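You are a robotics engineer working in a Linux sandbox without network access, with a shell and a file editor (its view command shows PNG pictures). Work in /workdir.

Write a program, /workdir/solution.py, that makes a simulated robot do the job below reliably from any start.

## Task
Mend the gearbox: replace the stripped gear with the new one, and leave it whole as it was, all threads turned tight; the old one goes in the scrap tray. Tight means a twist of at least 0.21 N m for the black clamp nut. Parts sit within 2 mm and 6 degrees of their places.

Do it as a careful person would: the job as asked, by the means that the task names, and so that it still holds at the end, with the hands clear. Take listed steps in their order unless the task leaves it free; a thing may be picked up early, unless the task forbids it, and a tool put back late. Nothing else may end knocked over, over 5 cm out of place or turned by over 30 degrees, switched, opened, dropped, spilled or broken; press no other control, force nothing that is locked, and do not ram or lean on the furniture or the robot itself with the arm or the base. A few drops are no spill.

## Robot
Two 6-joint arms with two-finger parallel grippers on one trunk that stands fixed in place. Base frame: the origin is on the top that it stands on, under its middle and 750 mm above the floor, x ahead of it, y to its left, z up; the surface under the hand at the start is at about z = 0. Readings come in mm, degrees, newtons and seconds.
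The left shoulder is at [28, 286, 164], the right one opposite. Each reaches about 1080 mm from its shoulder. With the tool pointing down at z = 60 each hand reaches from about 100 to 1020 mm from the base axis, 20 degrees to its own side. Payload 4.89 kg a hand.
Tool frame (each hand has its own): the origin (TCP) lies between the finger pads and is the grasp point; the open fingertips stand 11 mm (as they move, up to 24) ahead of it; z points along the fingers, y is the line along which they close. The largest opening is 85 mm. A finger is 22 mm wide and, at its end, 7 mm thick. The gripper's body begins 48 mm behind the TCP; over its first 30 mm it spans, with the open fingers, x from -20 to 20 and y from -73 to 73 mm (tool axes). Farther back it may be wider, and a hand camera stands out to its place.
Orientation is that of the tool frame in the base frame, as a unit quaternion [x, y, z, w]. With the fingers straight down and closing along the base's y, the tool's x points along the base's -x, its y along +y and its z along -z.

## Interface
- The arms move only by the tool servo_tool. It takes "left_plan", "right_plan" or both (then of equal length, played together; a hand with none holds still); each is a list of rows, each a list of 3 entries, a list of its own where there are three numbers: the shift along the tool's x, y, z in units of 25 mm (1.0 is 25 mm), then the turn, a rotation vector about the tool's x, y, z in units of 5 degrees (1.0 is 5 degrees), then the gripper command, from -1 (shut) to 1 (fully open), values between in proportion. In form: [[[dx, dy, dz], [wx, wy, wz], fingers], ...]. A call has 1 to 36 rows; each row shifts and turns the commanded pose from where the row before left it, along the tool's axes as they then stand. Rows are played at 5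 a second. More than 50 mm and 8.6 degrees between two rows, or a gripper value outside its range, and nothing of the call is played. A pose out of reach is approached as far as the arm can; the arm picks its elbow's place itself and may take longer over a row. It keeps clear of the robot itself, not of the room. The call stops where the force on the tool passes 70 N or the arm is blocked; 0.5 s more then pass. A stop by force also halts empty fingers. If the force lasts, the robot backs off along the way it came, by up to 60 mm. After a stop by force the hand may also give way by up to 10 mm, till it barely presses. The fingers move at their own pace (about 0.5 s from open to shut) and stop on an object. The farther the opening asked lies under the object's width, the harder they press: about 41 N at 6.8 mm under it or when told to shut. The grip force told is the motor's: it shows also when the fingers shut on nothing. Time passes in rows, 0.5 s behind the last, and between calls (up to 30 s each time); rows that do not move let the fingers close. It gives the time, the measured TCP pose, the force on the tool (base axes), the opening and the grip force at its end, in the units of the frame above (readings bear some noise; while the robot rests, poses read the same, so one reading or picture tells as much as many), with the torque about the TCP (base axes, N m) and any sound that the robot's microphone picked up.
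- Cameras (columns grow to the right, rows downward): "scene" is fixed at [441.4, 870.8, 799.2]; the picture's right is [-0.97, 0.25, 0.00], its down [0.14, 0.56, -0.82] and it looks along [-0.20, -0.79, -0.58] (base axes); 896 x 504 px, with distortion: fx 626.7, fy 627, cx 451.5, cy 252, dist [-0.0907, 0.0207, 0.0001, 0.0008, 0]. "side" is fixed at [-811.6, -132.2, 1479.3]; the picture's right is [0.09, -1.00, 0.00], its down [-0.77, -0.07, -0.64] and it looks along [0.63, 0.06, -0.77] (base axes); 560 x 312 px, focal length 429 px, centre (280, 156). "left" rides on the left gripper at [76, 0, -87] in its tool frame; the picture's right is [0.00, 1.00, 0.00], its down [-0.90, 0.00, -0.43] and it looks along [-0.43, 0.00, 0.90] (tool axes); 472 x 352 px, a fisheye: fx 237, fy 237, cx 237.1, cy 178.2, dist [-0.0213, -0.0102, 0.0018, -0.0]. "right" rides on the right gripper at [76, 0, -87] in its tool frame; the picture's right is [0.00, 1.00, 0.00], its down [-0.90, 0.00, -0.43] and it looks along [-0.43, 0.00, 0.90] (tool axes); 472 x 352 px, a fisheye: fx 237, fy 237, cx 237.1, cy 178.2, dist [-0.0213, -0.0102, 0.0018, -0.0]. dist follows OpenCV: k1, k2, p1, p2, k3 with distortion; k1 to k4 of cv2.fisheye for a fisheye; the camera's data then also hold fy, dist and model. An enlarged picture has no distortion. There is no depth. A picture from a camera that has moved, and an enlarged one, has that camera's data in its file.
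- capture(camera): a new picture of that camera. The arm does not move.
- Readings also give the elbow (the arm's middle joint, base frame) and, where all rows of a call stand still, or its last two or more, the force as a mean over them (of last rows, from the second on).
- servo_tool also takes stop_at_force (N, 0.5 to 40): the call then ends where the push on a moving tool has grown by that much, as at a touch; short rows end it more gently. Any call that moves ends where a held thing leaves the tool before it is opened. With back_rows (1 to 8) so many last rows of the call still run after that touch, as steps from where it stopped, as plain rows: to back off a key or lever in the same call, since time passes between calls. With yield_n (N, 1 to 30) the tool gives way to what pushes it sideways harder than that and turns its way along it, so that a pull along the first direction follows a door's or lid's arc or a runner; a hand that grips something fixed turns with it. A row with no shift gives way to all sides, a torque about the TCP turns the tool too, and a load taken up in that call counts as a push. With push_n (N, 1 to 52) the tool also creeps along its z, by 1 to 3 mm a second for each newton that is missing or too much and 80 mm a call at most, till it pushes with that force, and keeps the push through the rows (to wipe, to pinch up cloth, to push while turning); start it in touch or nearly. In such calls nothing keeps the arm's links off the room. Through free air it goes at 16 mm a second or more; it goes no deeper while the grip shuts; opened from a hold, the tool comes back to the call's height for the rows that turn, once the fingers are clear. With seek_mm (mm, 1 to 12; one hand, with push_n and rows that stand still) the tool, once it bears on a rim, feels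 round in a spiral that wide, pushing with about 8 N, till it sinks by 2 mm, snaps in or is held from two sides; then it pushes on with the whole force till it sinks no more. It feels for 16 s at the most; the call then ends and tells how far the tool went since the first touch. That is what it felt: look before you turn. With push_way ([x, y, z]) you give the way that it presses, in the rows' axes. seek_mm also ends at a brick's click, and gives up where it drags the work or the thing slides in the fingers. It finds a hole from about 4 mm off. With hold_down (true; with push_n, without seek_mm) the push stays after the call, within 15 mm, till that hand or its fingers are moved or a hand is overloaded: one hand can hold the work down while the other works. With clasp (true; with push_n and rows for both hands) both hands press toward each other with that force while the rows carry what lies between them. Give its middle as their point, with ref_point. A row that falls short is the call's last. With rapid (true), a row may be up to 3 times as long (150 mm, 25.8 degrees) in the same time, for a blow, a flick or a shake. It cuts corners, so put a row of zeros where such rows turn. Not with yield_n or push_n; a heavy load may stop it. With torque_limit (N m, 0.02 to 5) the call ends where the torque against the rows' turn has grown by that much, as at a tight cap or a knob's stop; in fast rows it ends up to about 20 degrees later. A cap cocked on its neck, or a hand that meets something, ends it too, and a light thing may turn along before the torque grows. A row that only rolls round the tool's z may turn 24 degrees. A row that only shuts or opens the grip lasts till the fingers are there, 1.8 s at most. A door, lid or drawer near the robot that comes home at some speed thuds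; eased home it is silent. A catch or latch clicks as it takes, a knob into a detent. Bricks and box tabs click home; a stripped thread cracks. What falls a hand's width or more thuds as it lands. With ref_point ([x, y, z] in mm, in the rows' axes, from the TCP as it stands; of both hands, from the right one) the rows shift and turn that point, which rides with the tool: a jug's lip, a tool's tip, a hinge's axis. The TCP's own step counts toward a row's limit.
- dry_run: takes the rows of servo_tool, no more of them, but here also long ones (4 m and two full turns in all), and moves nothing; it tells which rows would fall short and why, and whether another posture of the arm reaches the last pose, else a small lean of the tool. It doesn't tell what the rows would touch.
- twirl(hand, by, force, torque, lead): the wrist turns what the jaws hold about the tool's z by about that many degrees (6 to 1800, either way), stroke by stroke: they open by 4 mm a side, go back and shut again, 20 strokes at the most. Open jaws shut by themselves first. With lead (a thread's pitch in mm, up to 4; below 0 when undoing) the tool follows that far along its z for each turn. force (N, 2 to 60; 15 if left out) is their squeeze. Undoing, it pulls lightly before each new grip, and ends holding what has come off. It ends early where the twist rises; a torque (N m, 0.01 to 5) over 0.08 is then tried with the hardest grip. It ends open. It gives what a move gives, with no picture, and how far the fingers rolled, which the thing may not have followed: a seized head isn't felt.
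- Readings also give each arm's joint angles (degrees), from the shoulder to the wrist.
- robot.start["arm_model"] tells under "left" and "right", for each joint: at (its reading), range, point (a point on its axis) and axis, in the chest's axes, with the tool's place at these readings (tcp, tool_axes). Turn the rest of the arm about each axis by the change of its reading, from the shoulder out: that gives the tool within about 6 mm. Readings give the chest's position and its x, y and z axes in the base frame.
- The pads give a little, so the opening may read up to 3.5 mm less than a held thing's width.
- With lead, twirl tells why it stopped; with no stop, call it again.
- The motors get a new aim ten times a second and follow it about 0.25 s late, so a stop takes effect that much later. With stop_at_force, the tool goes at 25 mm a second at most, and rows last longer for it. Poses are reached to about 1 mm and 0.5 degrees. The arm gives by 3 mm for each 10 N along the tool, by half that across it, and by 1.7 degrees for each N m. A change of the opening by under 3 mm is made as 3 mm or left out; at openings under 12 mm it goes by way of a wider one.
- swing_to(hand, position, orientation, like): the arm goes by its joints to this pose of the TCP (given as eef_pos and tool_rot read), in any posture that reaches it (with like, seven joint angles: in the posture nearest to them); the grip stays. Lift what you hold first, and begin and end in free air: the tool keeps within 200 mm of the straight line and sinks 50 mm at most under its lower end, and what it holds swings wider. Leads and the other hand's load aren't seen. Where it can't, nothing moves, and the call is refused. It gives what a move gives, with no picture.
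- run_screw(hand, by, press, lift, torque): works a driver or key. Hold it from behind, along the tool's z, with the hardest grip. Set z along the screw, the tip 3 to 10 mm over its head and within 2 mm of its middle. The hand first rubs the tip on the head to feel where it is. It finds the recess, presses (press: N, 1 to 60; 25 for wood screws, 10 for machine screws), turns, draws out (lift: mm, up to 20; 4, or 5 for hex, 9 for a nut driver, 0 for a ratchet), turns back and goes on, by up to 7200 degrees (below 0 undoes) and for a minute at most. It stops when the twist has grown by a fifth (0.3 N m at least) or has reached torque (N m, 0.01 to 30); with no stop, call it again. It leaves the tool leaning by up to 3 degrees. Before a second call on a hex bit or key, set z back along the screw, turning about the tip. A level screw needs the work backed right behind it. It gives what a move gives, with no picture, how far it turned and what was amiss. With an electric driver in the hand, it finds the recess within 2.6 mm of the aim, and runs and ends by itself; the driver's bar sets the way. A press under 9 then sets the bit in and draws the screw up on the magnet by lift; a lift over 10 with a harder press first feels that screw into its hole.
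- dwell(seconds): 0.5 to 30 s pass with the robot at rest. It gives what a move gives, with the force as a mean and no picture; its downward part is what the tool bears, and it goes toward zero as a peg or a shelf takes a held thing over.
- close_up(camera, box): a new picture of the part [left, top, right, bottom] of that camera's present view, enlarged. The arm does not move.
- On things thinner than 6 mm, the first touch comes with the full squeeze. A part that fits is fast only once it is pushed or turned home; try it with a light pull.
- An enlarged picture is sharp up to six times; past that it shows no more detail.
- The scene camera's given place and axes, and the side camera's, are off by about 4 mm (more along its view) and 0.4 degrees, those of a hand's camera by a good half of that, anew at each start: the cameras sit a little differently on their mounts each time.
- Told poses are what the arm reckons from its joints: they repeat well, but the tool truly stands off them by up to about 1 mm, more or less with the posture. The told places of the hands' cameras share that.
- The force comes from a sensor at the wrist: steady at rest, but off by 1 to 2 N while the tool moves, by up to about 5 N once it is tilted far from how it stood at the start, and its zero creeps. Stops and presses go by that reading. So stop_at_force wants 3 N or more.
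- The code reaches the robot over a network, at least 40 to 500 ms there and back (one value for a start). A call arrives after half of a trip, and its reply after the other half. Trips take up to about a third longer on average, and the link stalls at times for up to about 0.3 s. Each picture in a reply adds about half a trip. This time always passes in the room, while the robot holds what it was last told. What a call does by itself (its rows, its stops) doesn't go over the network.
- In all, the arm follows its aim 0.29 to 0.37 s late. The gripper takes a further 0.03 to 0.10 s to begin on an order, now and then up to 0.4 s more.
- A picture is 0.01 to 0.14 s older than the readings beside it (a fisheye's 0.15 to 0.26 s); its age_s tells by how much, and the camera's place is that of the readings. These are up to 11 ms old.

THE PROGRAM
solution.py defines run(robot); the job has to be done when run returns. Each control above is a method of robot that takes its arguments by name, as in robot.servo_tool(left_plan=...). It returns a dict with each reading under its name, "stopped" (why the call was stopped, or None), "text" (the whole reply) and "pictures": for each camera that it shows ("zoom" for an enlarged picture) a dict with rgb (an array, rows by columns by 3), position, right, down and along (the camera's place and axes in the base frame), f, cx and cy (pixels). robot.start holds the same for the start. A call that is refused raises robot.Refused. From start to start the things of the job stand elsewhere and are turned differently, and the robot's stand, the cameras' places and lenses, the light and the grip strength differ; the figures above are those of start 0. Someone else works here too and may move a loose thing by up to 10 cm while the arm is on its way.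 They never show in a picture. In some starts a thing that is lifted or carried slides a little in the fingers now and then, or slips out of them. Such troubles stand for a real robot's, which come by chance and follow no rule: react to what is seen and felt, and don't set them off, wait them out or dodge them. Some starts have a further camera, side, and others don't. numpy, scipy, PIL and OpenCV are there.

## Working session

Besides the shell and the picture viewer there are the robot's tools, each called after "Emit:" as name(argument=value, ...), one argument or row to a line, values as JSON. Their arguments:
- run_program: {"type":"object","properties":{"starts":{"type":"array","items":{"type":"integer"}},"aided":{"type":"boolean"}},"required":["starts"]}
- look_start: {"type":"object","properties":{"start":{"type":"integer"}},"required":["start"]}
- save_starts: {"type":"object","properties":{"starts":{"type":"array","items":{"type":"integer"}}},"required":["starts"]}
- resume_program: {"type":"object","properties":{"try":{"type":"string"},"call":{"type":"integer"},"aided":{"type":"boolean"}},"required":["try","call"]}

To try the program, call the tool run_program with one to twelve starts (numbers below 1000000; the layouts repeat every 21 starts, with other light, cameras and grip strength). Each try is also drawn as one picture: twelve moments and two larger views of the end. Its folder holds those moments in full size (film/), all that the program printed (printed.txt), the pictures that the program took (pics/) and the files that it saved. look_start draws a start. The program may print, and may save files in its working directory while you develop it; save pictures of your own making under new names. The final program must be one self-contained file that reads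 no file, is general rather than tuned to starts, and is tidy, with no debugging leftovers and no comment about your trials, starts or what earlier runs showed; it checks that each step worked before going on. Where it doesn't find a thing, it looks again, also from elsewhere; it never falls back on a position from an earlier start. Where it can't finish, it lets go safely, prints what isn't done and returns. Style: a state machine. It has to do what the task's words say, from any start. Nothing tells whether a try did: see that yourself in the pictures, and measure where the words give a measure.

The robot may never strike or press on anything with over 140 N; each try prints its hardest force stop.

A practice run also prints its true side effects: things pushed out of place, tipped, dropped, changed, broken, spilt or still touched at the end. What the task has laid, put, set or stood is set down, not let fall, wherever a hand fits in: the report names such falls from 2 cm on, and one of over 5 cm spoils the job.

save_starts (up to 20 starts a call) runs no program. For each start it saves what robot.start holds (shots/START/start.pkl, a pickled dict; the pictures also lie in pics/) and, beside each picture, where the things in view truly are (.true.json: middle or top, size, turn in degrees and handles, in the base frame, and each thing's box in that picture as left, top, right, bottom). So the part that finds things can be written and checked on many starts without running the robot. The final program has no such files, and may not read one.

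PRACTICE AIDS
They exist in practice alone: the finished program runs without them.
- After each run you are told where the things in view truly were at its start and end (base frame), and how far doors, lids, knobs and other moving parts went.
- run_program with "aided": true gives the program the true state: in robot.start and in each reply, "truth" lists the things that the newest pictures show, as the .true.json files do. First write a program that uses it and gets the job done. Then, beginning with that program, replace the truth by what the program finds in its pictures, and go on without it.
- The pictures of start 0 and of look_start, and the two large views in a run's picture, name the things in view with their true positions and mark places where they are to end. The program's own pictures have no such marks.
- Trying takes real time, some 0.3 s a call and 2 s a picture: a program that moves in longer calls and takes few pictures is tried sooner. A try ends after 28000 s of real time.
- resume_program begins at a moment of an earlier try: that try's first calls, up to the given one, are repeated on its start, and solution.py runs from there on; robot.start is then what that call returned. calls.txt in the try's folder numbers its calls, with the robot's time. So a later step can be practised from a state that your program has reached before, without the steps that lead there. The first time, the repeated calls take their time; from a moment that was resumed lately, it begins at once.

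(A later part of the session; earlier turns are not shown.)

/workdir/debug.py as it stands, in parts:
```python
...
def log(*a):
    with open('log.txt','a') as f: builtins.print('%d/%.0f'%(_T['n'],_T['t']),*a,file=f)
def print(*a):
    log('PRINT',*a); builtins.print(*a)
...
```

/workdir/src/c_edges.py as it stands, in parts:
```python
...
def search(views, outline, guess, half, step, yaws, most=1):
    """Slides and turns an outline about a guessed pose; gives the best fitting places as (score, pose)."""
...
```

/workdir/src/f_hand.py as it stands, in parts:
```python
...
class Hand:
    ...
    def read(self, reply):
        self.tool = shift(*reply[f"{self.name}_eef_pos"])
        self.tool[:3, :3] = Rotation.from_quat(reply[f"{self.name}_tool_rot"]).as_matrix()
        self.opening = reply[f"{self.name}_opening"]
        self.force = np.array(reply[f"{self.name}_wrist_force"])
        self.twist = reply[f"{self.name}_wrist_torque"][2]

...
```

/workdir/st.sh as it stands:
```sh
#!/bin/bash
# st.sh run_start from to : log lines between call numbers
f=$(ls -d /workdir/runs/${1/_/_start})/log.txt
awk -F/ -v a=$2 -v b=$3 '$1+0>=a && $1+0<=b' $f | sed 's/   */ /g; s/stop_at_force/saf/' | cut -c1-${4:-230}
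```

Emit:
run_program(
  starts=[0,5,6,7,8,9,10,11,12,13,14,15],
  aided=true,
)

```text
start 0: the program ran to its end; ended at 670 s after 352 calls; force stops 0; side effects: none; picture: runs/015_start0/film.png
truly, at the start (base frame, mm): gearbox case middle [142.0, -8.0, 45.0], turned -72.0 degrees; brass pinion middle [125.0, 45.0, 59.0], turned -72.0 degrees; new gear middle [238.0, 250.0, 14.0], turned -83.0 degrees; orange output gear middle [152.0, -38.0, 82.0], turned -72.0 degrees; clear gearbox cover middle [142.0, -8.0, 84.0], turned -72.0 degrees; black clamp nut middle [137.0, 7.0, 93.0], turned -72.0 degrees; stripped gear middle [137.0, 7.0, 64.0], turned -72.0 degrees; gears scrap top [212.0, -373.0, 4.0], turned -73.0 degrees; gearbox leaflet middle [468.0, -90.0, 133.0], turned -99.0 degrees; spares tray middle [242.0, 251.0, 21.0], turned -83.0 degrees
truly, at the end (base frame, mm): gearbox case middle [141.0, -6.0, 45.0], turned -72.0 degrees; brass pinion middle [124.0, 47.0, 59.0], turned -72.0 degrees; new gear middle [136.0, 9.0, 64.0], turned -72.0 degrees; orange output gear middle [151.0, -37.0, 82.0], turned -71.0 degrees; clear gearbox cover middle [141.0, -7.0, 84.0], turned -72.0 degrees; black clamp nut middle [136.0, 9.0, 93.0], turned 0.0 degrees; stripped gear middle [216.0, -361.0, 14.0], turned -133.0 degrees; gears scrap top [212.0, -373.0, 4.0], turned -73.0 degrees

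start 5: the program ran to its end; ended at 549 s after 316 calls; force stops 0; side effects: none; picture: runs/015_start5/film.png
truly, at the start (base frame, mm): gearbox case middle [193.0, -38.0, 45.0], turned -108.0 degrees; brass pinion middle [210.0, 15.0, 59.0], turned -108.0 degrees; new gear middle [217.0, 178.0, 14.0], turned -89.0 degrees; orange output gear middle [183.0, -69.0, 82.0], turned -108.0 degrees; clear gearbox cover middle [193.0, -38.0, 84.0], turned -108.0 degrees; black clamp nut middle [198.0, -23.0, 93.0], turned -108.0 degrees; stripped gear middle [198.0, -23.0, 64.0], turned -108.0 degrees; gears scrap top [212.0, -426.0, 4.0], turned -77.0 degrees; gearbox leaflet middle [445.0, -159.0, 133.0], turned -91.0 degrees; green plug middle [376.0, -646.0, 11.0], turned -180.0 degrees; green plug middle [332.0, -646.0, 11.0], turned 180.0 degrees; red plug middle [294.0, -648.0, 10.0], turned -180.0 degrees
truly, at the end (base frame, mm): gearbox case middle [192.0, -37.0, 45.0], turned -108.0 degrees; brass pinion middle [210.0, 17.0, 59.0], turned -108.0 degrees; new gear middle [197.0, -21.0, 64.0], turned -108.0 degrees; orange output gear middle [183.0, -67.0, 82.0], turned -18.0 degrees; clear gearbox cover middle [193.0, -37.0, 84.0], turned -108.0 degrees; black clamp nut middle [197.0, -21.0, 93.0], turned 158.0 degrees; stripped gear middle [213.0, -408.0, 14.0], turned 43.0 degrees; gears scrap top [212.0, -426.0, 4.0], turned -77.0 degrees
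release: the stripped gear does not stand where it was put

start 6: the program ran to its end; ended at 509 s after 326 calls; force stops 0; side effects: gears nut is still touched; picture: runs/015_start6/film.png
truly, at the start (base frame, mm): gearbox case middle [153.0, 12.0, 45.0], turned -59.0 degrees; brass pinion middle [124.0, 59.0, 59.0], turned -59.0 degrees; new gear middle [241.0, 251.0, 14.0], turned -94.0 degrees; orange output gear middle [170.0, -16.0, 82.0], turned -59.0 degrees; clear gearbox cover middle [153.0, 12.0, 84.0], turned -59.0 degrees; black clamp nut middle [145.0, 25.0, 93.0], turned -59.0 degrees; stripped gear middle [145.0, 25.0, 64.0], turned -59.0 degrees; gears scrap top [216.0, -292.0, 4.0], turned -70.0 degrees; gearbox leaflet middle [452.0, -87.0, 133.0], turned -88.0 degrees; spares tray middle [245.0, 251.0, 21.0], turned -94.0 degrees
truly, at the end (base frame, mm): gearbox case middle [185.0, -15.0, 78.0], turned -141.0 degrees; brass pinion middle [229.0, 20.0, 93.0], turned -139.0 degrees; new gear middle [197.0, -5.0, 98.0], turned -142.0 degrees; orange output gear middle [160.0, -35.0, 115.0], turned 129.0 degrees; clear gearbox cover middle [184.0, -15.0, 118.0], turned -142.0 degrees; black clamp nut middle [197.0, -5.0, 133.0], turned 118.0 degrees; stripped gear middle [208.0, -318.0, 14.0], turned -70.0 degrees; gears scrap top [216.0, -292.0, 4.0], turned -70.0 degrees; gearbox leaflet middle [452.0, -87.0, 133.0], turned -88.0 degrees; spares tray middle [245.0, 251.0, 21.0], turned -94.0 degrees; scrap tray middle [216.0, -292.0, 26.0], turned -70.0 degrees
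take: the cover has moved
tighten: the nut does not get tight
aim: the gearbox is not where it had been
aim: the gearbox is not where it had been
aim: the gearbox is not where it had been
aim: the gearbox is not where it had been

start 7: the program ran to its end; ended at 569 s after 318 calls; force stops 0; side effects: none; picture: runs/015_start7/film.png
truly, at the start (base frame, mm): gearbox case middle [188.0, -148.0, 45.0], turned -47.0 degrees; brass pinion middle [149.0, -107.0, 59.0], turned -47.0 degrees; new gear middle [216.0, 191.0, 14.0], turned -106.0 degrees; orange output gear middle [210.0, -171.0, 82.0], turned -47.0 degrees; clear gearbox cover middle [188.0, -148.0, 84.0], turned -47.0 degrees; black clamp nut middle [177.0, -137.0, 93.0], turned -47.0 degrees; stripped gear middle [177.0, -137.0, 64.0], turned -47.0 degrees; gears scrap top [210.0, -351.0, 4.0], turned -78.0 degrees; gearbox leaflet middle [470.0, -79.0, 133.0], turned -104.0 degrees; green plug middle [376.0, -597.0, 11.0], turned -180.0 degrees; green lead middle [354.0, -699.0, 7.0]; green plug middle [332.0, -597.0, 11.0], turned 180.0 degrees; red plug middle [294.0, -598.0, 10.0], turned 180.0 degrees; red lead middle [272.0, -699.0, 7.0]; red plug middle [250.0, -598.0, 10.0], turned -180.0 degrees; blue plug middle [212.0, -599.0, 9.0], turned -180.0 degrees
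truly, at the end (base frame, mm): gearbox case middle [188.0, -147.0, 45.0], turned -47.0 degrees; brass pinion middle [149.0, -107.0, 59.0], turned -47.0 degrees; new gear middle [177.0, -135.0, 64.0], turned -136.0 degrees; orange output gear middle [210.0, -171.0, 82.0], turned -47.0 degrees; clear gearbox cover middle [188.0, -147.0, 84.0], turned -47.0 degrees; black clamp nut middle [177.0, -136.0, 93.0], turned -109.0 degrees; stripped gear middle [222.0, -338.0, 14.0], turned -78.0 degrees; gears scrap top [210.0, -351.0, 4.0], turned -78.0 degrees
take: the cover has moved
approach: the cover was not where it had been

start 8: the program ran to its end; ended at 517 s after 256 calls; force stops 0; side effects: none; picture: runs/015_start8/film.png
truly, at the start (base frame, mm): gearbox case middle [207.0, -180.0, 45.0], turned -90.0 degrees; brass pinion middle [207.0, -124.0, 59.0], turned -90.0 degrees; new gear middle [209.0, 219.0, 14.0], turned -102.0 degrees; orange output gear middle [207.0, -212.0, 82.0], turned -90.0 degrees; clear gearbox cover middle [207.0, -180.0, 84.0], turned -90.0 degrees; black clamp nut middle [207.0, -164.0, 93.0], turned -90.0 degrees; stripped gear middle [207.0, -164.0, 64.0], turned -90.0 degrees; gears scrap top [246.0, -381.0, 4.0], turned -60.0 degrees; gearbox leaflet middle [472.0, -130.0, 133.0], turned -93.0 degrees; green plug middle [376.0, -646.0, 11.0], turned -180.0 degrees; green plug middle [332.0, -646.0, 11.0], turned 180.0 degrees; red plug middle [294.0, -648.0, 10.0], turned -180.0 degrees; scrap tray middle [246.0, -381.0, 26.0], turned -60.0 degrees; red plug middle [250.0, -648.0, 10.0], turned -180.0 degrees; blue plug middle [212.0, -648.0, 9.0], turned -180.0 degrees; green lead middle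 [354.0, -748.0, 7.0]
truly, at the end (base frame, mm): gearbox case middle [207.0, -180.0, 45.0], turned -90.0 degrees; brass pinion middle [207.0, -123.0, 59.0], turned -25.0 degrees; new gear middle [206.0, -163.0, 64.0], turned 151.0 degrees; orange output gear middle [207.0, -212.0, 82.0], turned -78.0 degrees; clear gearbox cover middle [435.0, 245.0, 8.0], turned -59.0 degrees; black clamp nut middle [210.0, -1.0, 13.0], turned -51.0 degrees; stripped gear middle [244.0, -361.0, 14.0], turned -121.0 degrees; gears scrap top [246.0, -381.0, 4.0], turned -60.0 degrees; gearbox leaflet middle [472.0, -130.0, 133.0], turned -93.0 degrees; spares tray middle [213.0, 218.0, 21.0], turned -102.0 degrees; blue t-shirt middle [310.0, 472.0, 28.0], its own corners (two of the hem, then the upper outer ends) [[252.0, 420.0, 2.0], [289.0, 508.0, 1.0], [369.0, 408.0, 1.0], [327.0, 425.0, 37.0]], the middle of its top edge [335.0, 435.0, 29.0], 22% lying open
set_down: nothing was felt under the stripped gear
set_down: nothing was felt under the stripped gear
lift: the cover slipped out of the fingers
recover: the cover slipped out of the fingers

start 9: the program ran to its end; ended at 252 s after 154 calls; force stops 0; side effects: none; picture: runs/015_start9/film.png
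truly, at the start (base frame, mm): gearbox case middle [138.0, -3.0, 45.0], turned -90.0 degrees; brass pinion middle [138.0, 53.0, 59.0], turned -90.0 degrees; new gear middle [205.0, 193.0, 14.0], turned -80.0 degrees; orange output gear middle [138.0, -35.0, 82.0], turned -90.0 degrees; clear gearbox cover middle [138.0, -3.0, 84.0], turned -90.0 degrees; black clamp nut middle [138.0, 13.0, 93.0], turned -90.0 degrees; stripped gear middle [138.0, 13.0, 64.0], turned -90.0 degrees; gears scrap top [230.0, -293.0, 4.0], turned -77.0 degrees; gearbox leaflet middle [484.0, -30.0, 133.0], turned -71.0 degrees; scrap tray middle [230.0, -293.0, 26.0], turned -77.0 degrees
truly, at the end (base frame, mm): gearbox case middle [136.0, 2.0, 45.0], turned -89.0 degrees; brass pinion middle [135.0, 58.0, 59.0], turned -89.0 degrees; new gear middle [206.0, 236.0, 14.0], turned -64.0 degrees; orange output gear middle [136.0, -30.0, 82.0], turned -89.0 degrees; clear gearbox cover middle [217.0, 123.0, 20.0], turned -69.0 degrees; black clamp nut middle [291.0, -101.0, 13.0], turned -46.0 degrees; stripped gear middle [135.0, 18.0, 64.0], turned -89.0 degrees; gears scrap top [230.0, -293.0, 4.0], turned -77.0 degrees; spares tray middle [209.0, 194.0, 21.0], turned -80.0 degrees; gearbox leaflet middle [484.0, -30.0, 133.0], turned -71.0 degrees
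set_down: the cover slipped out of the fingers

start 10: the program ran to its end; ended at 588 s after 414 calls; force stops 0; side effects: gears output is still touched; picture: runs/015_start10/film.png
truly, at the start (base frame, mm): gearbox case middle [208.0, -298.0, 45.0], turned -54.0 degrees; brass pinion middle [174.0, -253.0, 59.0], turned -54.0 degrees; new gear middle [233.0, -20.0, 14.0], turned -93.0 degrees; orange output gear middle [227.0, -324.0, 82.0], turned -54.0 degrees; clear gearbox cover middle [208.0, -298.0, 84.0], turned -54.0 degrees; black clamp nut middle [198.0, -286.0, 93.0], turned -54.0 degrees; stripped gear middle [198.0, -286.0, 64.0], turned -54.0 degrees; gears scrap top [198.0, -607.0, 4.0], turned -110.0 degrees; gearbox leaflet middle [482.0, -312.0, 133.0], turned -72.0 degrees; spares tray middle [237.0, -21.0, 21.0], turned -93.0 degrees
truly, at the end (base frame, mm): gearbox case middle [206.0, -296.0, 45.0], turned -54.0 degrees; brass pinion middle [173.0, -252.0, 59.0], turned -60.0 degrees; new gear middle [197.0, -284.0, 64.0], turned -139.0 degrees; orange output gear middle [219.0, -262.0, 132.0], turned 126.0 degrees; clear gearbox cover middle [512.0, 83.0, 8.0], turned -54.0 degrees; black clamp nut middle [430.0, 0.0, 13.0], turned -42.0 degrees; stripped gear middle [198.0, -606.0, 14.0], turned -110.0 degrees; gears scrap top [198.0, -607.0, 4.0], turned -110.0 degrees; gearbox leaflet middle [482.0, -312.0, 133.0], turned -72.0 degrees; spares tray middle [237.0, -21.0, 21.0], turned -93.0 degrees; scrap tray middle [198.0, -607.0, 26.0], turned -110.0 degrees
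release: the new gear does not stand where it was put
take: the output gear has moved
approach: the output gear was not where it had been
aim: the gearbox is not where it had been
aim: the gearbox is not where it had been
aim: the gearbox is not where it had been

start 11: the program ran to its end; ended at 759 s after 472 calls; force stops 0; side effects: none; picture: runs/015_start11/film.png
truly, at the start (base frame, mm): gearbox case middle [119.0, -156.0, 45.0], turned -19.0 degrees; brass pinion middle [66.0, -138.0, 59.0], turned -19.0 degrees; new gear middle [201.0, 186.0, 14.0], turned -99.0 degrees; orange output gear middle [149.0, -167.0, 82.0], turned -19.0 degrees; clear gearbox cover middle [119.0, -156.0, 84.0], turned -19.0 degrees; black clamp nut middle [104.0, -151.0, 93.0], turned -19.0 degrees; stripped gear middle [104.0, -151.0, 64.0], turned -19.0 degrees; gears scrap top [198.0, -381.0, 4.0], turned -94.0 degrees; gearbox leaflet middle [427.0, -112.0, 133.0], turned -86.0 degrees; green plug middle [376.0, -596.0, 11.0], turned -180.0 degrees; green plug middle [332.0, -596.0, 11.0], turned 180.0 degrees; red plug middle [294.0, -598.0, 10.0], turned -180.0 degrees; green lead middle [354.0, -698.0, 7.0]; red plug middle [250.0, -598.0, 10.0], turned -180.0 degrees; blue plug middle [212.0, -598.0, 9.0], turned -180.0 degrees
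truly, at the end (base frame, mm): gearbox case middle [118.0, -153.0, 45.0], turned -20.0 degrees; brass pinion middle [65.0, -135.0, 59.0], turned -53.0 degrees; new gear middle [102.0, -148.0, 64.0], turned -94.0 degrees; orange output gear middle [148.0, -164.0, 82.0], turned 64.0 degrees; clear gearbox cover middle [118.0, -153.0, 84.0], turned -19.0 degrees; black clamp nut middle [103.0, -148.0, 93.0], turned -63.0 degrees; stripped gear middle [169.0, -371.0, 14.0], turned 8.0 degrees; gears scrap top [198.0, -381.0, 4.0], turned -94.0 degrees

start 12: the program crashed; ended at 25 s after 20 calls; force stops 0; side effects: none; picture: runs/015_start12/film.png
truly, at the start (base frame, mm): gearbox case middle [214.0, 450.0, 45.0], turned 97.0 degrees; brass pinion middle [221.0, 395.0, 59.0], turned 97.0 degrees; new gear middle [93.0, 162.0, 14.0], turned 84.0 degrees; orange output gear middle [210.0, 482.0, 82.0], turned 97.0 degrees; clear gearbox cover middle [214.0, 450.0, 84.0], turned 97.0 degrees; black clamp nut middle [216.0, 435.0, 93.0], turned 97.0 degrees; stripped gear middle [216.0, 435.0, 64.0], turned 97.0 degrees; gears scrap top [88.0, 740.0, 4.0], turned 112.0 degrees
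truly, at the end (base frame, mm): gearbox case middle [214.0, 450.0, 45.0], turned 97.0 degrees; brass pinion middle [221.0, 395.0, 59.0], turned 97.0 degrees; new gear middle [93.0, 162.0, 14.0], turned 84.0 degrees; orange output gear middle [210.0, 482.0, 82.0], turned 97.0 degrees; clear gearbox cover middle [214.0, 450.0, 84.0], turned 97.0 degrees; black clamp nut middle [216.0, 435.0, 93.0], turned 97.0 degrees; stripped gear middle [216.0, 435.0, 64.0], turned 97.0 degrees; gears scrap top [88.0, 740.0, 4.0], turned 112.0 degrees
survey: the left arm has no free way
Traceback (most recent call last):
  File "solution.py", line 1510, in run
    m=_T['m']=Mender(_Robot(robot)); m.run()
                                     ~~~~~^^
  File "solution.py", line 1105, in run
    state = state()
  File "solution.py", line 1481, in g
    r=f(*a,**k)
  File "solution.py", line 1427, in recover
    if hand.aim[2, 3] < HOVER_HEIGHT - 1:
       ^^^^^^^^
AttributeError: 'NoneType' object has no attribute 'aim'

start 13: the program ran to its end; ended at 567 s after 339 calls; force stops 0; side effects: none; picture: runs/015_start13/film.png
truly, at the start (base frame, mm): gearbox case middle [246.0, -289.0, 45.0], turned -97.0 degrees; brass pinion middle [253.0, -233.0, 59.0], turned -97.0 degrees; new gear middle [214.0, -92.0, 14.0], turned -86.0 degrees; orange output gear middle [242.0, -321.0, 82.0], turned -97.0 degrees; clear gearbox cover middle [246.0, -289.0, 84.0], turned -97.0 degrees; black clamp nut middle [248.0, -273.0, 93.0], turned -97.0 degrees; stripped gear middle [248.0, -273.0, 64.0], turned -97.0 degrees; gears scrap top [231.0, -629.0, 4.0], turned -113.0 degrees; gearbox leaflet middle [470.0, -330.0, 133.0], turned -97.0 degrees; spares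 tray middle [218.0, -92.0, 21.0], turned -86.0 degrees; scrap tray middle [231.0, -629.0, 26.0], turned -113.0 degrees
truly, at the end (base frame, mm): gearbox case middle [246.0, -287.0, 45.0], turned -97.0 degrees; brass pinion middle [253.0, -232.0, 59.0], turned -97.0 degrees; new gear middle [248.0, -272.0, 64.0], turned -97.0 degrees; orange output gear middle [242.0, -319.0, 82.0], turned -96.0 degrees; clear gearbox cover middle [246.0, -288.0, 84.0], turned -97.0 degrees; black clamp nut middle [248.0, -272.0, 93.0], turned 107.0 degrees; stripped gear middle [235.0, -661.0, 14.0], turned -113.0 degrees; gears scrap top [231.0, -629.0, 4.0], turned -113.0 degrees

start 14: the program ran to its end; ended at 639 s after 356 calls; force stops 0; side effects: none; picture: runs/015_start14/film.png
truly, at the start (base frame, mm): gearbox case middle [187.0, 28.0, 45.0], turned -65.0 degrees; brass pinion middle [163.0, 79.0, 59.0], turned -65.0 degrees; new gear middle [213.0, 289.0, 14.0], turned -65.0 degrees; orange output gear middle [200.0, -1.0, 82.0], turned -65.0 degrees; clear gearbox cover middle [187.0, 28.0, 84.0], turned -65.0 degrees; black clamp nut middle [180.0, 42.0, 93.0], turned -65.0 degrees; stripped gear middle [180.0, 42.0, 64.0], turned -65.0 degrees; gears scrap top [201.0, -312.0, 4.0], turned -82.0 degrees; gearbox leaflet middle [483.0, 45.0, 133.0], turned -73.0 degrees; spares tray middle [217.0, 291.0, 21.0], turned -65.0 degrees
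truly, at the end (base frame, mm): gearbox case middle [186.0, 27.0, 45.0], turned -65.0 degrees; brass pinion middle [162.0, 78.0, 59.0], turned -65.0 degrees; new gear middle [179.0, 42.0, 64.0], turned -66.0 degrees; orange output gear middle [199.0, -2.0, 82.0], turned -66.0 degrees; clear gearbox cover middle [185.0, 27.0, 84.0], turned -65.0 degrees; black clamp nut middle [179.0, 41.0, 93.0], turned 3.0 degrees; stripped gear middle [190.0, -307.0, 14.0], turned -82.0 degrees; gears scrap top [201.0, -312.0, 4.0], turned -82.0 degrees

start 15: the program ran to its end; ended at 526 s after 334 calls; force stops 0; side effects: none; picture: runs/015_start15/film.png
truly, at the start (base frame, mm): gearbox case middle [153.0, -49.0, 45.0], turned -60.0 degrees; brass pinion middle [124.0, -1.0, 59.0], turned -60.0 degrees; new gear middle [201.0, 214.0, 14.0], turned -76.0 degrees; orange output gear middle [169.0, -77.0, 82.0], turned -60.0 degrees; clear gearbox cover middle [153.0, -49.0, 84.0], turned -60.0 degrees; black clamp nut middle [145.0, -36.0, 93.0], turned -60.0 degrees; stripped gear middle [145.0, -36.0, 64.0], turned -60.0 degrees; gears scrap top [236.0, -285.0, 4.0], turned -69.0 degrees; gearbox leaflet middle [414.0, 90.0, 133.0], turned -91.0 degrees; scrap tray middle [236.0, -285.0, 26.0], turned -69.0 degrees
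truly, at the end (base frame, mm): gearbox case middle [152.0, -51.0, 45.0], turned -59.0 degrees; brass pinion middle [123.0, -3.0, 59.0], turned -59.0 degrees; new gear middle [143.0, -37.0, 64.0], turned -60.0 degrees; orange output gear middle [168.0, -78.0, 82.0], turned 121.0 degrees; clear gearbox cover middle [152.0, -51.0, 84.0], turned -58.0 degrees; black clamp nut middle [144.0, -37.0, 93.0], turned -20.0 degrees; stripped gear middle [233.0, -286.0, 14.0], turned -69.0 degrees; gears scrap top [236.0, -285.0, 4.0], turned -69.0 degrees
```

```bash
cd /workdir; for s in 0 5 6 7 8 9 10 11 13 14 15; do mkdir -p overviews/$s; cp runs/015_start$s/v00[1-6].pkl overviews/$s/; done; for s in 0 5 6 7 8 9 10 11 13 14 15; do echo "== $s"; grep -E 'False|PRINT|DRY|truetilt ([2-9]|[1-9][0-9])' runs/015_start$s/log.txt | sed 's/   */ /g' | cut -c1-150; done
```

```text
== 0
== 5
157/289 sight stripped gear False (183.5 -420.7 4.0) y-167.5 t0.0 err (-29.5 -12.7 0.1) y-30 truetilt 180
157/289 PRINT release: the stripped gear does not stand where it was put
== 6
246/409 sight cover False (309.1 401.0 0.0) y151.7 t0.0 err (1.3 -0.1 0.0) y-0 truetilt 0
246/409 PRINT take: the cover has moved
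313/496 PRINT tighten: the nut does not get tight
317/503 sight_case False (153.9 10.4 0.0) y-58.2 t0.0 err (-31.1 25.4 -33.0) y83 truetilt 0
317/503 PRINT aim: the gearbox is not where it had been
320/505 sight_case False (153.9 10.4 0.0) y-58.2 t0.0 err (-31.1 25.4 -33.0) y83 truetilt 0
320/505 PRINT aim: the gearbox is not where it had been
323/507 sight_case False (153.9 10.4 0.0) y-58.2 t0.0 err (-31.1 25.4 -33.0) y83 truetilt 0
323/507 PRINT aim: the gearbox is not where it had been
326/509 sight_case False (153.9 10.4 0.0) y-58.2 t0.0 err (-31.1 25.4 -33.0) y83 truetilt 0
326/509 PRINT aim: the gearbox is not where it had been
== 7
224/403 sight cover False (390.3 239.7 0.0) y-76.5 t0.0 err (16.8 25.8 0.0) y3 truetilt 0
224/403 PRINT take: the cover has moved
228/411 sight cover False (390.3 239.7 0.0) y-76.5 t0.0 err (16.8 25.8 0.0) y3 truetilt 0
232/414 PRINT approach: the cover was not where it had been
== 8
143/305 PRINT set_down: nothing was felt under the stripped gear
150/320 PRINT set_down: nothing was felt under the stripped gear
241/491 PRINT lift: the cover slipped out of the fingers
242/494 PRINT recover: the cover slipped out of the fingers
== 9
124/206 sight_load True hold (1.8 -0.5 38.2) (289.4 -99.1 114.1) y-74.9 t0.7 err (-0.6 0.1 0.1) y0 truetilt 2
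140/232 PRINT set_down: the cover slipped out of the fingers
== 10
377/549 sight_case False (206.8 -295.9 0.0) y-53.5 t0.0 err (0.8 0.1 0.0) y1 truetilt 0
377/549 sight new gear False (197.3 -283.1 54.3) y37.4 t0.0 err (0.3 0.9 0.4) y-4 truetilt 0
377/549 PRINT release: the new gear does not stand where it was put
382/554 sight output gear False (250.2 -160.0 0.0) y35.9 t0.0 err (-25.8 16.0 -0.5) y-0 truetilt 0
382/554 PRINT take: the output gear has moved
386/561 sight output gear False (250.2 -160.0 0.0) y35.9 t0.0 err (-25.8 16.0 -0.5) y-0 truetilt 0
392/565 PRINT approach: the output gear was not where it had been
408/584 sight_case False (206.8 -295.9 0.0) y-53.5 t0.0 err (0.8 0.1 0.0) y1 truetilt 0
408/584 PRINT aim: the gearbox is not where it had been
411/586 sight_case False (206.8 -295.9 0.0) y-53.5 t0.0 err (0.8 0.1 0.0) y1 truetilt 0
411/586 PRINT aim: the gearbox is not where it had been
414/588 sight_case False (206.8 -295.9 0.0) y-53.5 t0.0 err (0.8 0.1 0.0) y1 truetilt 0
414/588 PRINT aim: the gearbox is not where it had been
== 11
== 13
== 14
== 15
265/417 sight_load True hold (1.6 -0.7 39.7) (173.5 13.3 112.5) y120.7 t0.2 err (0.6 -0.7 0.5) y0 truetilt 2
```

```bash
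cd /workdir && echo 5; ./st.sh 015_5 143 158 200| grep -v ' loc '; echo 8; ./st.sh 015_8 133 160 200| grep -v ' loc ';  ./st.sh 015_8 236 244 200| grep -v ' loc '; echo 9; ./st.sh 015_9 135 142 300| grep -v ' loc '
```

```text
5
143/266 l 8 {'saf': 6} (197.3 -15.7 90.7) q-42 F (-0.5 0.7 0.9) T0.04 op 39.1 0.0
144/267 l 1 (197.5 -15.8 90.9) q-42 F (0.1 0.0 1.4) T0.06 op 26.8 41.5
144/267 STATE lift stripped gear scrap left cpu50
145/271 l 14 {'saf': 5} (197.1 -15.5 151.3) q-42 F (-0.4 0.7 0.0) T0.00 op 26.8 41.9
145/271 STATE set_down stripped gear scrap left cpu50
147/273 r 7 (379.7 -285.9 649.5) q0 F (-0.8 0.1 -0.2) T0.01 op 85.1 0.0
149/280 l 17 (188.4 -417.7 151.1) q-84 F (-1.2 1.2 0.5) T0.07 op 26.8 42.1
151/280 sight_load True hold (4.0 -0.3 35.9) (183.3 -420.2 115.4) y-168.4 t0.5 err (0.3 0.9 0.5) y1 truetilt 0
152/283 l 5 (190.3 -418.2 69.6) q-83 F (2.8 2.5 0.6) T0.02 op 26.4 41.9
153/285 l 19 {'saf': 4} (189.7 -417.9 58.9) q-83 F (-0.4 0.6 1.7) T0.05 op 26.4 41.2 stopped in row 8 (left hand): touch
153/285 STATE release stripped gear scrap left cpu53
154/286 l 1 (188.2 -418.6 58.6) q-83 F (-0.5 1.0 0.5) T0.05 op 39.1 0.1
155/288 l 5 (188.7 -418.6 151.3) q-83 F (-0.8 1.5 -0.4) T0.06 op 39.1 0.2
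156/289 l 1 (188.8 -418.6 152.0) q-83 F (-0.6 1.5 -0.2) T0.05 op 85.1 0.0
157/289 sight stripped gear False (183.5 -420.7 4.0) y-167.5 t0.0 err (-29.5 -12.7 0.1) y-30 truetilt 180
157/289 PRINT release: the stripped gear does not stand where it was put
157/289 STATE recover stripped gear scrap left cpu53
157/289 STATE approach new gear case left cpu53
8
133/285 l 8 {'saf': 6} (206.4 -163.3 88.9) q-102 F (0.0 0.2 0.1) T0.01 op 39.2 0.1 head pan, tilt: [-13.2, 64.0]
134/286 l 1 (206.3 -163.4 89.0) q-102 F (-0.2 -0.2 0.4) T0.01 op 26.8 37.2 head pan, tilt: [-13.2, 64.0]
134/286 STATE lift stripped gear scrap left cpu50
135/290 l 14 {'saf': 5} (205.9 -163.2 152.9) q-102 F (0.3 -0.1 -0.7) T0.00 op 26.8 37.8 head pan, tilt: [-13.2, 64.0]
135/290 STATE set_down stripped gear scrap left cpu50
137/292 r 3 (315.6 -185.1 651.0) q-0 F (0.1 -0.2 -0.6) T0.00 op 85.1 0.0 head pan, tilt: [-13.2, 64.0]
139/297 l 16 (242.9 -360.2 152.9) q-129 F (0.3 -0.1 -0.2) T0.01 op 26.8 37.7 head pan, tilt: [-13.2, 64.0]
141/297 sight_load True hold (0.7 -0.5 34.1) (243.7 -360.0 118.8) y-120.7 t0.5 err (0.6 0.0 0.9) y0 truetilt 0
142/300 l 5 (243.2 -360.6 69.2) q-129 F (0.2 -0.6 0.2) T0.00 op 26.8 37.9 head pan, tilt: [-13.2, 64.0]
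143/305 l 19 {'saf': 4} (242.9 -360.8 36.0) q-129 F (-0.2 0.1 2.8) T0.02 op 26.8 37.9 head pan, tilt: [-13.2, 64.0]
143/305 PRINT set_down: nothing was felt under the stripped gear
143/305 STATE recover stripped gear scrap left cpu50
144/311 l 25 {'saf': 10} (243.9 -360.7 154.5) q-129 F (0.0 -0.6 -0.7) T-0.01 op 26.8 37.3 head pan, tilt: [-13.2, 64.0]
144/311 STATE set_down stripped gear scrap left cpu50
146/312 l 2 (243.9 -360.8 154.5) q-129 F (0.3 -0.7 -0.8) T-0.01 op 26.8 37.6 head pan, tilt: [-13.2, 64.0]
148/312 sight_load True hold (-0.3 -0.2 32.0) (243.4 -360.6 122.5) y-120.8 t0.4 err (-0.6 0.4 -0.4) y0 truetilt 1
149/316 l 5 (244.4 -360.5 69.2) q-129 F (0.5 -0.3 -0.2) T0.00 op 26.8 37.6 head pan, tilt: [-13.2, 64.0]
150/320 l 19 {'saf': 4} (244.3 -360.9 35.9) q-129 F (-0.3 0.0 2.3) T0.02 op 26.8 37.4 head pan, tilt: [-13.2, 64.0]
150/320 PRINT set_down: nothing was felt under the stripped gear
150/320 STATE recover stripped gear scrap left cpu51
151/326 l 26 {'saf': 10} (244.7 -360.7 154.4) q-129 F (0.0 -0.7 -0.5) T-0.01 op 26.8 38.1 head pan, tilt: [-13.2, 64.0]
151/326 STATE set_down stripped gear scrap left cpu51
153/328 l 2 (244.7 -360.7 154.4) q-129 F (0.2 -0.2 -0.7) T0.00 op 26.8 38.3 head pan, tilt: [-13.2, 64.0]
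155/328 sight_load True hold (0.7 -0.2 31.3) (245.3 -360.9 123.1) y-120.8 t0.5 err (0.2 0.2 0.2) y0 truetilt 0
156/332 l 5 (243.9 -360.3 68.2) q-129 F (0.0 0.0 -0.1) T0.00 op 26.8 37.7 head pan, tilt: [-13.2, 64.0]
157/336 l 19 {'saf': 4} (243.7 -360.7 35.6) q-129 F (0.0 -0.1 0.6) T0.02 op 26.8 37.6 head pan, tilt: [-13.2, 64.0] stopped in row 19 (left hand): touch
157/336 STATE release stripped gear scrap left cpu51
158/338 l 1 (243.8 -360.8 35.6) q-129 F (0.3 -0.5 0.3) T0.01 op 38.3 0.1 head pan, tilt: [-13.2, 64.0]
159/340 l 5 (243.3 -360.4 152.1) q-129 F (0.3 -0.3 -0.3) T-0.01 op 38.3 0.0 head pan, tilt: [-13.2, 64.0]
160/342 l 1 (243.2 -360.4 151.9) q-129 F (0.2 -0.5 -0.3) T-0.02 op 84.8 0.0 head pan, tilt: [-13.2, 64.0]
236/480 sight cover True (449.4 219.9 0.0) y-59.5 t0.0 err (-0.8 0.5 0.0) y0 truetilt 0
236/480 STATE take cover case left cpu67
237/484 l 5 (449.3 220.3 45.9) q10 F (0.1 -0.4 -0.1) T0.00 op 50.4 0.0 head pan, tilt: [-13.2, 64.0]
238/484 sight cover True (449.7 220.0 0.0) y-59.5 t0.0 err (-0.6 0.6 0.0) y0 truetilt 0
238/484 settle (-0.36 0.25 -0.60) (-0.11 -0.12 0.00)
239/487 l 5 {'saf': 6} (449.5 220.4 28.4) q10 F (0.0 -0.4 0.1) T0.00 op 50.4 0.1 head pan, tilt: [-13.2, 64.0]
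240/489 l 1 (449.5 220.3 28.7) q10 F (0.1 -0.1 -0.2) T0.00 op 37.6 37.8 head pan, tilt: [-13.2, 64.0]
240/489 STATE lift cover case left cpu68
241/491 l 6 (449.7 219.8 121.3) q10 F (-0.1 -0.6 -0.2) T-0.01 op 0.0 30.7 head pan, tilt: [-13.2, 64.0] stopped in row 4 (left hand): the held thing left the tool; the commanded pose is now the measur
241/491 PRINT lift: the cover slipped out of the fingers
241/491 STATE recover cover case left cpu68
242/494 l 8 {'saf': 10} (449.3 219.8 152.1) q10 F (0.4 0.0 -0.2) T-0.01 op 0.0 30.0 head pan, tilt: [-13.2, 64.0]
242/494 PRINT recover: the cover slipped out of the fingers
242/494 STATE recover cover case left cpu68
243/495 l 1 (449.3 219.8 152.0) q10 F (0.4 -0.1 -0.4) T-0.02 op 85.1 0.1 head pan, tilt: [-13.2, 64.0]
9
135/222 l 2 (135.6 -30.2 122.7) q-116 F (-0.1 0.1 0.5) T0.01 op 50.3 0.0
135/222 settle (-0.52 -0.01 0.20) (-0.11 -0.11 -0.21)
136/224 l 5 {'saf': 6} (136.3 -29.9 104.8) q-116 F (0.4 0.5 -0.3) T0.01 op 50.3 0.0
137/226 l 1 (136.3 -29.9 105.0) q-116 F (0.2 0.2 -0.4) T0.00 op 38.1 40.7
137/226 STATE lift cover table left cpu38
138/229 l 11 {'saf': 5} (135.8 -29.8 152.7) q-116 F (0.2 -0.2 -1.6) T-0.03 op 38.1 40.9
138/229 STATE set_down cover table left cpu38
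140/232 l 12 (261.0 93.0 152.0) q-128 F (-0.1 0.3 -0.4) T-0.01 op 0.0 29.8 stopped in row 5 (left hand): the held thing left the tool; the commanded pose is now the measured one
140/232 PRINT set_down: the cover slipped out of the fingers
140/232 STATE recover cover table left cpu40
141/234 l 1 (260.8 93.0 152.0) q-128 F (0.3 0.5 -0.5) T-0.02 op 85.1 0.0
```

```bash
cd /workdir && sed -i 's/ | cut/ | sed "s#head pan.*\\]##" | cut/' st.sh; ./st.sh 015_6 244 246 200; ./st.sh 015_6 255 264 160 | grep -v loc; ./st.sh 015_6 275 314 160 | grep -v ' loc '
```

```text
244/407 loc v46 n293 share 0.56 (309.1 401.0 0.0) y151.7 t0.0 d (0.1 0.1 0.0) -0.3
244/407 sight cover True (309.1 401.0 0.0) y151.7 t0.0 err (1.3 -0.1 0.0) y-0 truetilt 0
244/407 STATE take cover case right cpu70
245/409 r 5 (310.2 398.2 41.6) q-118 F (0.2 0.3 0.1) T-0.02 op 50.4 0.0
246/409 loc v47 n293 share 0.49 (309.2 400.8 0.0) y151.8 t0.0 d (0.1 -0.2 0.0) 0.1
246/409 sight cover False (309.1 401.0 0.0) y151.7 t0.0 err (1.3 -0.1 0.0) y-0 truetilt 0
246/409 PRINT take: the cover has moved
246/409 STATE recover cover case right cpu70
255/424 r 1 (309.4 400.5 28.4) q-117 F (0.2 -0.3 1.5) T-0.06 op 37.6 31.2
255/424 STATE lift cover case right cpu71
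256/426 r 6 (309.5 400.3 151.9) q-117 F (-0.2 0.1 -1.5) T-0.04 op 37.6 31.7
256/426 STATE aim cover case right cpu71
258/432 r 27 (219.7 -45.2 152.6) q76 F (-0.1 0.9 -0.8) T-0.03 op 37.6 32.3
259/432 sight_case True (153.6 10.5 0.0) y-58.1 t0.0 err (1.6 -0.5 0.0) y-0 truetilt 0
260/432 sight_load True hold (-1.3 0.1 29.6) (220.9 -45.7 123.0) y-57.6 t0.4 err (0.8 0.4 -0.2) y0 truetilt 0
261/435 r 4 (167.7 -16.0 152.5) q85 F (0.2 -0.2 -0.9) T-0.01 op 37.6 32.1
261/435 STATE seat cover case right cpu73
262/437 r 3 (167.2 -16.4 133.3) q85 F (-0.4 0.6 -1.0) T-0.01 op 37.6 31.5
263/438 r 3 (169.0 -15.8 132.7) q85 F (-0.2 0.0 -1.5) T-0.01 op 37.6 31.4
264/439 r 3 (168.9 -16.0 132.9) q85 F (0.1 0.6 -1.3) T-0.04 op 37.6 31.5
275/455 r 7 (249.7 -119.6 151.6) q107 F (-0.5 -0.1 0.1) T-0.03 op 85.1 0.0
276/455 sight clamp nut True (251.3 -119.4 0.0) y108.9 t0.0 err (2.3 -0.4 -0.0) y-0 truetilt 0
276/455 STATE take clamp nut case right cpu75
277/457 r 5 (250.4 -119.1 57.7) q107 F (-0.9 0.3 0.4) T-0.02 op 42.4 0.0
278/457 sight clamp nut True (250.5 -119.1 0.0) y108.9 t0.0 err (1.5 -0.1 -0.0) y-0 truetilt 0
278/457 settle (-0.11 0.02 0.23) (0.07 0.09 0.30)
279/459 r 5 {'saf': 6} (250.5 -119.0 38.3) q107 F (-0.5 0.8 0.2) T-0.02 op 42.4 0.2
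280/461 r 1 (250.5 -119.0 38.3) q107 F (-0.2 0.7 0.6) T-0.01 op 29.6 31.9
280/461 STATE lift clamp nut case right cpu75
281/463 r 6 (250.0 -119.4 151.8) q107 F (-0.3 0.2 -0.6) T-0.05 op 29.6 31.8
281/463 STATE aim clamp nut case right cpu75
283/465 r 7 (198.3 -4.0 152.2) q82 F (0.3 -0.1 -0.6) T-0.02 op 29.6 30.9
284/465 sight_case True (153.9 10.4 0.0) y-58.2 t0.0 err (1.9 -0.6 0.0) y-0 truetilt 0
285/465 sight_load True hold (-0.7 -0.1 38.7) (198.5 -4.3 113.5) y151.8 t0.3 err (1.6 -0.3 -0.5) y0 truetilt 0
286/467 r 4 (145.5 25.1 151.7) q90 F (0.1 0.1 0.0) T-0.01 op 29.6 31.8
286/467 STATE seat clamp nut case right cpu76
287/469 r 4 (145.4 25.1 131.1) q90 F (-0.1 0.0 0.0) T-0.02 op 29.6 32.1
288/470 r 3 (145.9 24.5 130.8) q90 F (-0.8 0.1 -1.0) T-0.01 op 29.6 31.4
289/471 r 3 (144.8 24.3 130.7) q90 F (-0.3 0.7 0.1) T-0.01 op 29.6 31.6
290/473 r 3 (144.9 24.4 130.4) q90 F (0.1 0.3 -0.4) T-0.03 op 29.6 31.6
290/473 settle (-0.17 -0.02 -0.33) (0.05 0.21 0.08)
291/474 r 9 {'saf': 5} (144.7 24.2 124.3) q90 F (0.9 1.0 0.8) T-0.04 op 29.6 31.3 stopped in row 5 (right hand): touch
291/474 sink height 5.6
292/476 r 5 {'saf': 3} (144.7 24.2 124.3) q90 F (0.2 -0.1 -0.2) T-0.06 op 29.6 32.3 stopped in row 3 (right hand): touch
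292/476 STATE tighten clamp nut case right cpu76
293/476 r 1 (144.7 24.2 124.3) q90 F (-0.2 -0.4 3.2) T-0.06 op 29.6 32.0
294/477 r 4 {'torque_limit': 0.12} (144.9 24.2 124.1) q87 F (0.3 -0.1 0.5) T0.02 op 29.6 31.9 stopped in row 2 (right hand): the torque grew by the amount asked
295/478 r 1 (144.8 24.1 124.0) q87 F (-0.2 0.7 0.3) T0.00 op 38.7 0.0
296/480 r 6 (144.8 24.1 123.8) q-53 F (-0.2 0.1 0.2) T-0.01 op 38.7 0.1
297/482 r 3 (144.9 24.6 118.5) q-52 F (0.1 0.3 0.4) T-0.02 op 38.7 0.1
297/482 settle (0.00 0.40 0.03) (-0.29 0.19 -0.19)
298/483 r 1 (144.4 24.4 118.6) q-52 F (-3.0 -0.9 1.5) T0.00 op 29.1 31.7
299/484 r 1 (144.4 24.4 118.6) q-48 F (-3.0 0.1 0.9) T-0.01 op 29.1 31.6
300/485 r 1 (144.2 24.3 118.7) q-44 F (-3.5 0.1 0.1) T0.04 op 29.1 31.8
301/485 r 1 (144.2 24.3 118.7) q-40 F (-3.9 -0.2 0.5) T0.01 op 29.1 31.8
302/486 r 1 (144.2 24.3 118.7) q-36 F (-3.6 -0.4 0.0) T0.02 op 29.1 31.8
303/487 r 1 (144.2 24.3 118.7) q-32 F (-3.6 -0.7 -0.3) T0.00 op 29.1 32.1
304/488 r 1 (144.2 24.3 118.6) q-28 F (-3.7 -0.1 0.3) T0.01 op 29.1 31.9
305/489 r 1 (144.1 24.3 118.6) q-24 F (-3.9 -0.1 0.9) T-0.01 op 29.1 31.8
306/490 r 1 (144.1 24.3 118.6) q-20 F (-3.7 -0.6 0.6) T0.00 op 29.1 31.4
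307/491 r 1 (144.1 24.3 118.6) q-16 F (-4.2 -0.7 0.6) T0.00 op 29.1 32.2
308/492 r 1 (144.1 24.3 118.6) q-12 F (-3.9 -0.9 0.7) T0.01 op 29.1 31.3
309/493 r 1 (144.1 24.3 118.6) q-8 F (-3.7 -0.2 0.2) T0.01 op 29.1 31.6
310/494 r 1 (144.0 24.3 118.6) q-4 F (-3.3 0.3 1.0) T0.00 op 29.1 31.7
311/494 r 1 (144.1 24.3 118.6) q-0 F (-4.7 0.1 0.2) T0.02 op 29.1 31.6
312/495 r 1 (144.0 24.3 118.6) q4 F (-4.0 0.0 0.1) T0.01 op 29.1 31.8
313/496 r 1 (144.0 24.3 118.6) q8 F (-4.4 -0.7 0.1) T0.04 op 29.1 31.9
313/496 PRINT tighten: the nut does not get tight
313/496 STATE recover clamp nut case right cpu76
314/497 r 8 {'saf': 10} (145.1 24.0 118.4) q8 F (1.9 -2.2 0.0) T-0.04 op 29.1 31.5 stopped in row 3 (right hand): touch
314/497 STATE aim clamp nut case right cpu76
```

```bash
cd /workdir && cat > tq.py <<'EOF'
import sys,glob,re
for d in sorted(sum([glob.glob(f'runs/{a}*') for a in sys.argv[1:]],[])):
    L=open(d+'/log.txt').read().split('STATE ')
    for b in L:
        if b.startswith(('tighten','run_down')):
            o=[];tot=0;q0=None
            for l in b.split('\n'):
                m=re.search(r'[lr] (\d+) .*?\(\S+ \S+ (\S+)\) q(\S+) .* T(\S+) op (\S+) (\S+)',l)
                if not m: continue
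                n,z,q,T,op,f=map(float,m.groups())
                if q0 is not None and op<33: tot+=q-q0
                q0=q
                if 'stopped' in l or o: o.append(('S' if 'stopped' in l else 'o' if op>33 else '')+'%.2f'%T)
            print(d[5:],'turned %.0f z%.1f f%.0f'%(tot,z,f),' '.join(o))
EOF
python3 tq.py 012 015; for s in 0 5 6 7 8 10 11 13 14 15; do echo "== $s" $(awk '/STATE seat/{p=1; printf "| %s: ",$4} /STATE (release|tighten)/{p=0} p&&/sink height/{printf "h%s ",$NF} p&&/seek_mm/{printf "seek "} p&&/push_n.: 4/{printf "rot "} p&&/force.: 9/{printf "push "}' runs/015_start$s/log.txt); done
```

```text
012_start2 turned 2224 z117.9 f33 S-0.19 o-0.01 o-0.01 0.09 0.15 0.20 0.30 0.21 0.27 0.31 0.43 0.45
012_start3 turned 2217 z118.3 f33 S-0.12 o-0.03 o-0.02 -0.02 0.09 0.19 0.24 0.19 0.30 0.32 0.32 0.24 0.29 0.30 0.38
012_start4 turned -2196 z118.2 f33 S-0.07 o0.00 o0.00 0.01 0.13 0.14 0.21 0.23 0.25 0.31 0.28 0.26 0.38
015_start0 turned -2188 z118.7 f41 S-0.16 o-0.01 o-0.01 0.00 0.10 0.12 0.12 0.24 0.43
015_start11 turned -2195 z118.7 f40 S-0.14 o-0.01 o-0.02 o-0.02 o-0.02 -0.01 0.19 0.19 0.27 0.23 0.35
015_start13 turned -2193 z118.4 f34 S-0.14 o0.01 o0.01 o0.01 -0.02 0.24 0.18 0.35 0.33 0.46
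015_start14 turned 2207 z117.2 f34 S-0.09 o0.02 o0.03 0.02 0.11 0.17 0.16 0.28 0.28 0.38 0.33 0.24 0.33 0.42
015_start15 turned 2192 z118.9 f33 S-0.11 o-0.02 o-0.02 o-0.02 -0.02 0.15 0.14 0.20 0.36
015_start5 turned -2189 z118.4 f42 S-0.18 o0.00 o0.01 o0.01 -0.02 0.27 0.24 0.34 0.44
015_start6 turned 57 z118.6 f32 S0.02 o0.00 o-0.01 o-0.02 0.00 -0.01 0.04 0.01 0.02 0.00 0.01 -0.01 0.00 0.00 0.01 0.01 0.00 0.02 0.01 0.04
015_start7 turned -2192 z118.6 f33 S-0.17 o-0.02 o-0.02 -0.04 0.20 0.24 0.26 0.32 0.32 0.34
== 0 | new: h-1.3 | output: push h-1.1 | cover: h0.3 | clamp: h5.8
== 5 | new: h-0.8 | output: h0.5 | cover: push h3.1 rot | clamp: h6.0
== 6 | new: h0.1 | output: push h0.4 | cover: h0.4 | clamp: h5.6
== 7 | new: push h-1.1 | output: h0.6 | cover: h0.2 | clamp: h5.9
== 8 | new: push h-1.0 | output: push h10.4 rot rot rot
== 10 | new: h2.8 rot
== 11 | new: push h-1.7 | output: push h8.0 rot rot | cover: h0.0 | clamp: h6.0
== 13 | new: h0.4 | output: push h0.1 | cover: h0.4 | clamp: h6.0
== 14 | new: push h-2.1 | output: h0.4 | cover: h1.1 | clamp: h6.3
== 15 | new: h0.5 | output: h0.3 | cover: push push h1.2 | clamp: h7.3
```

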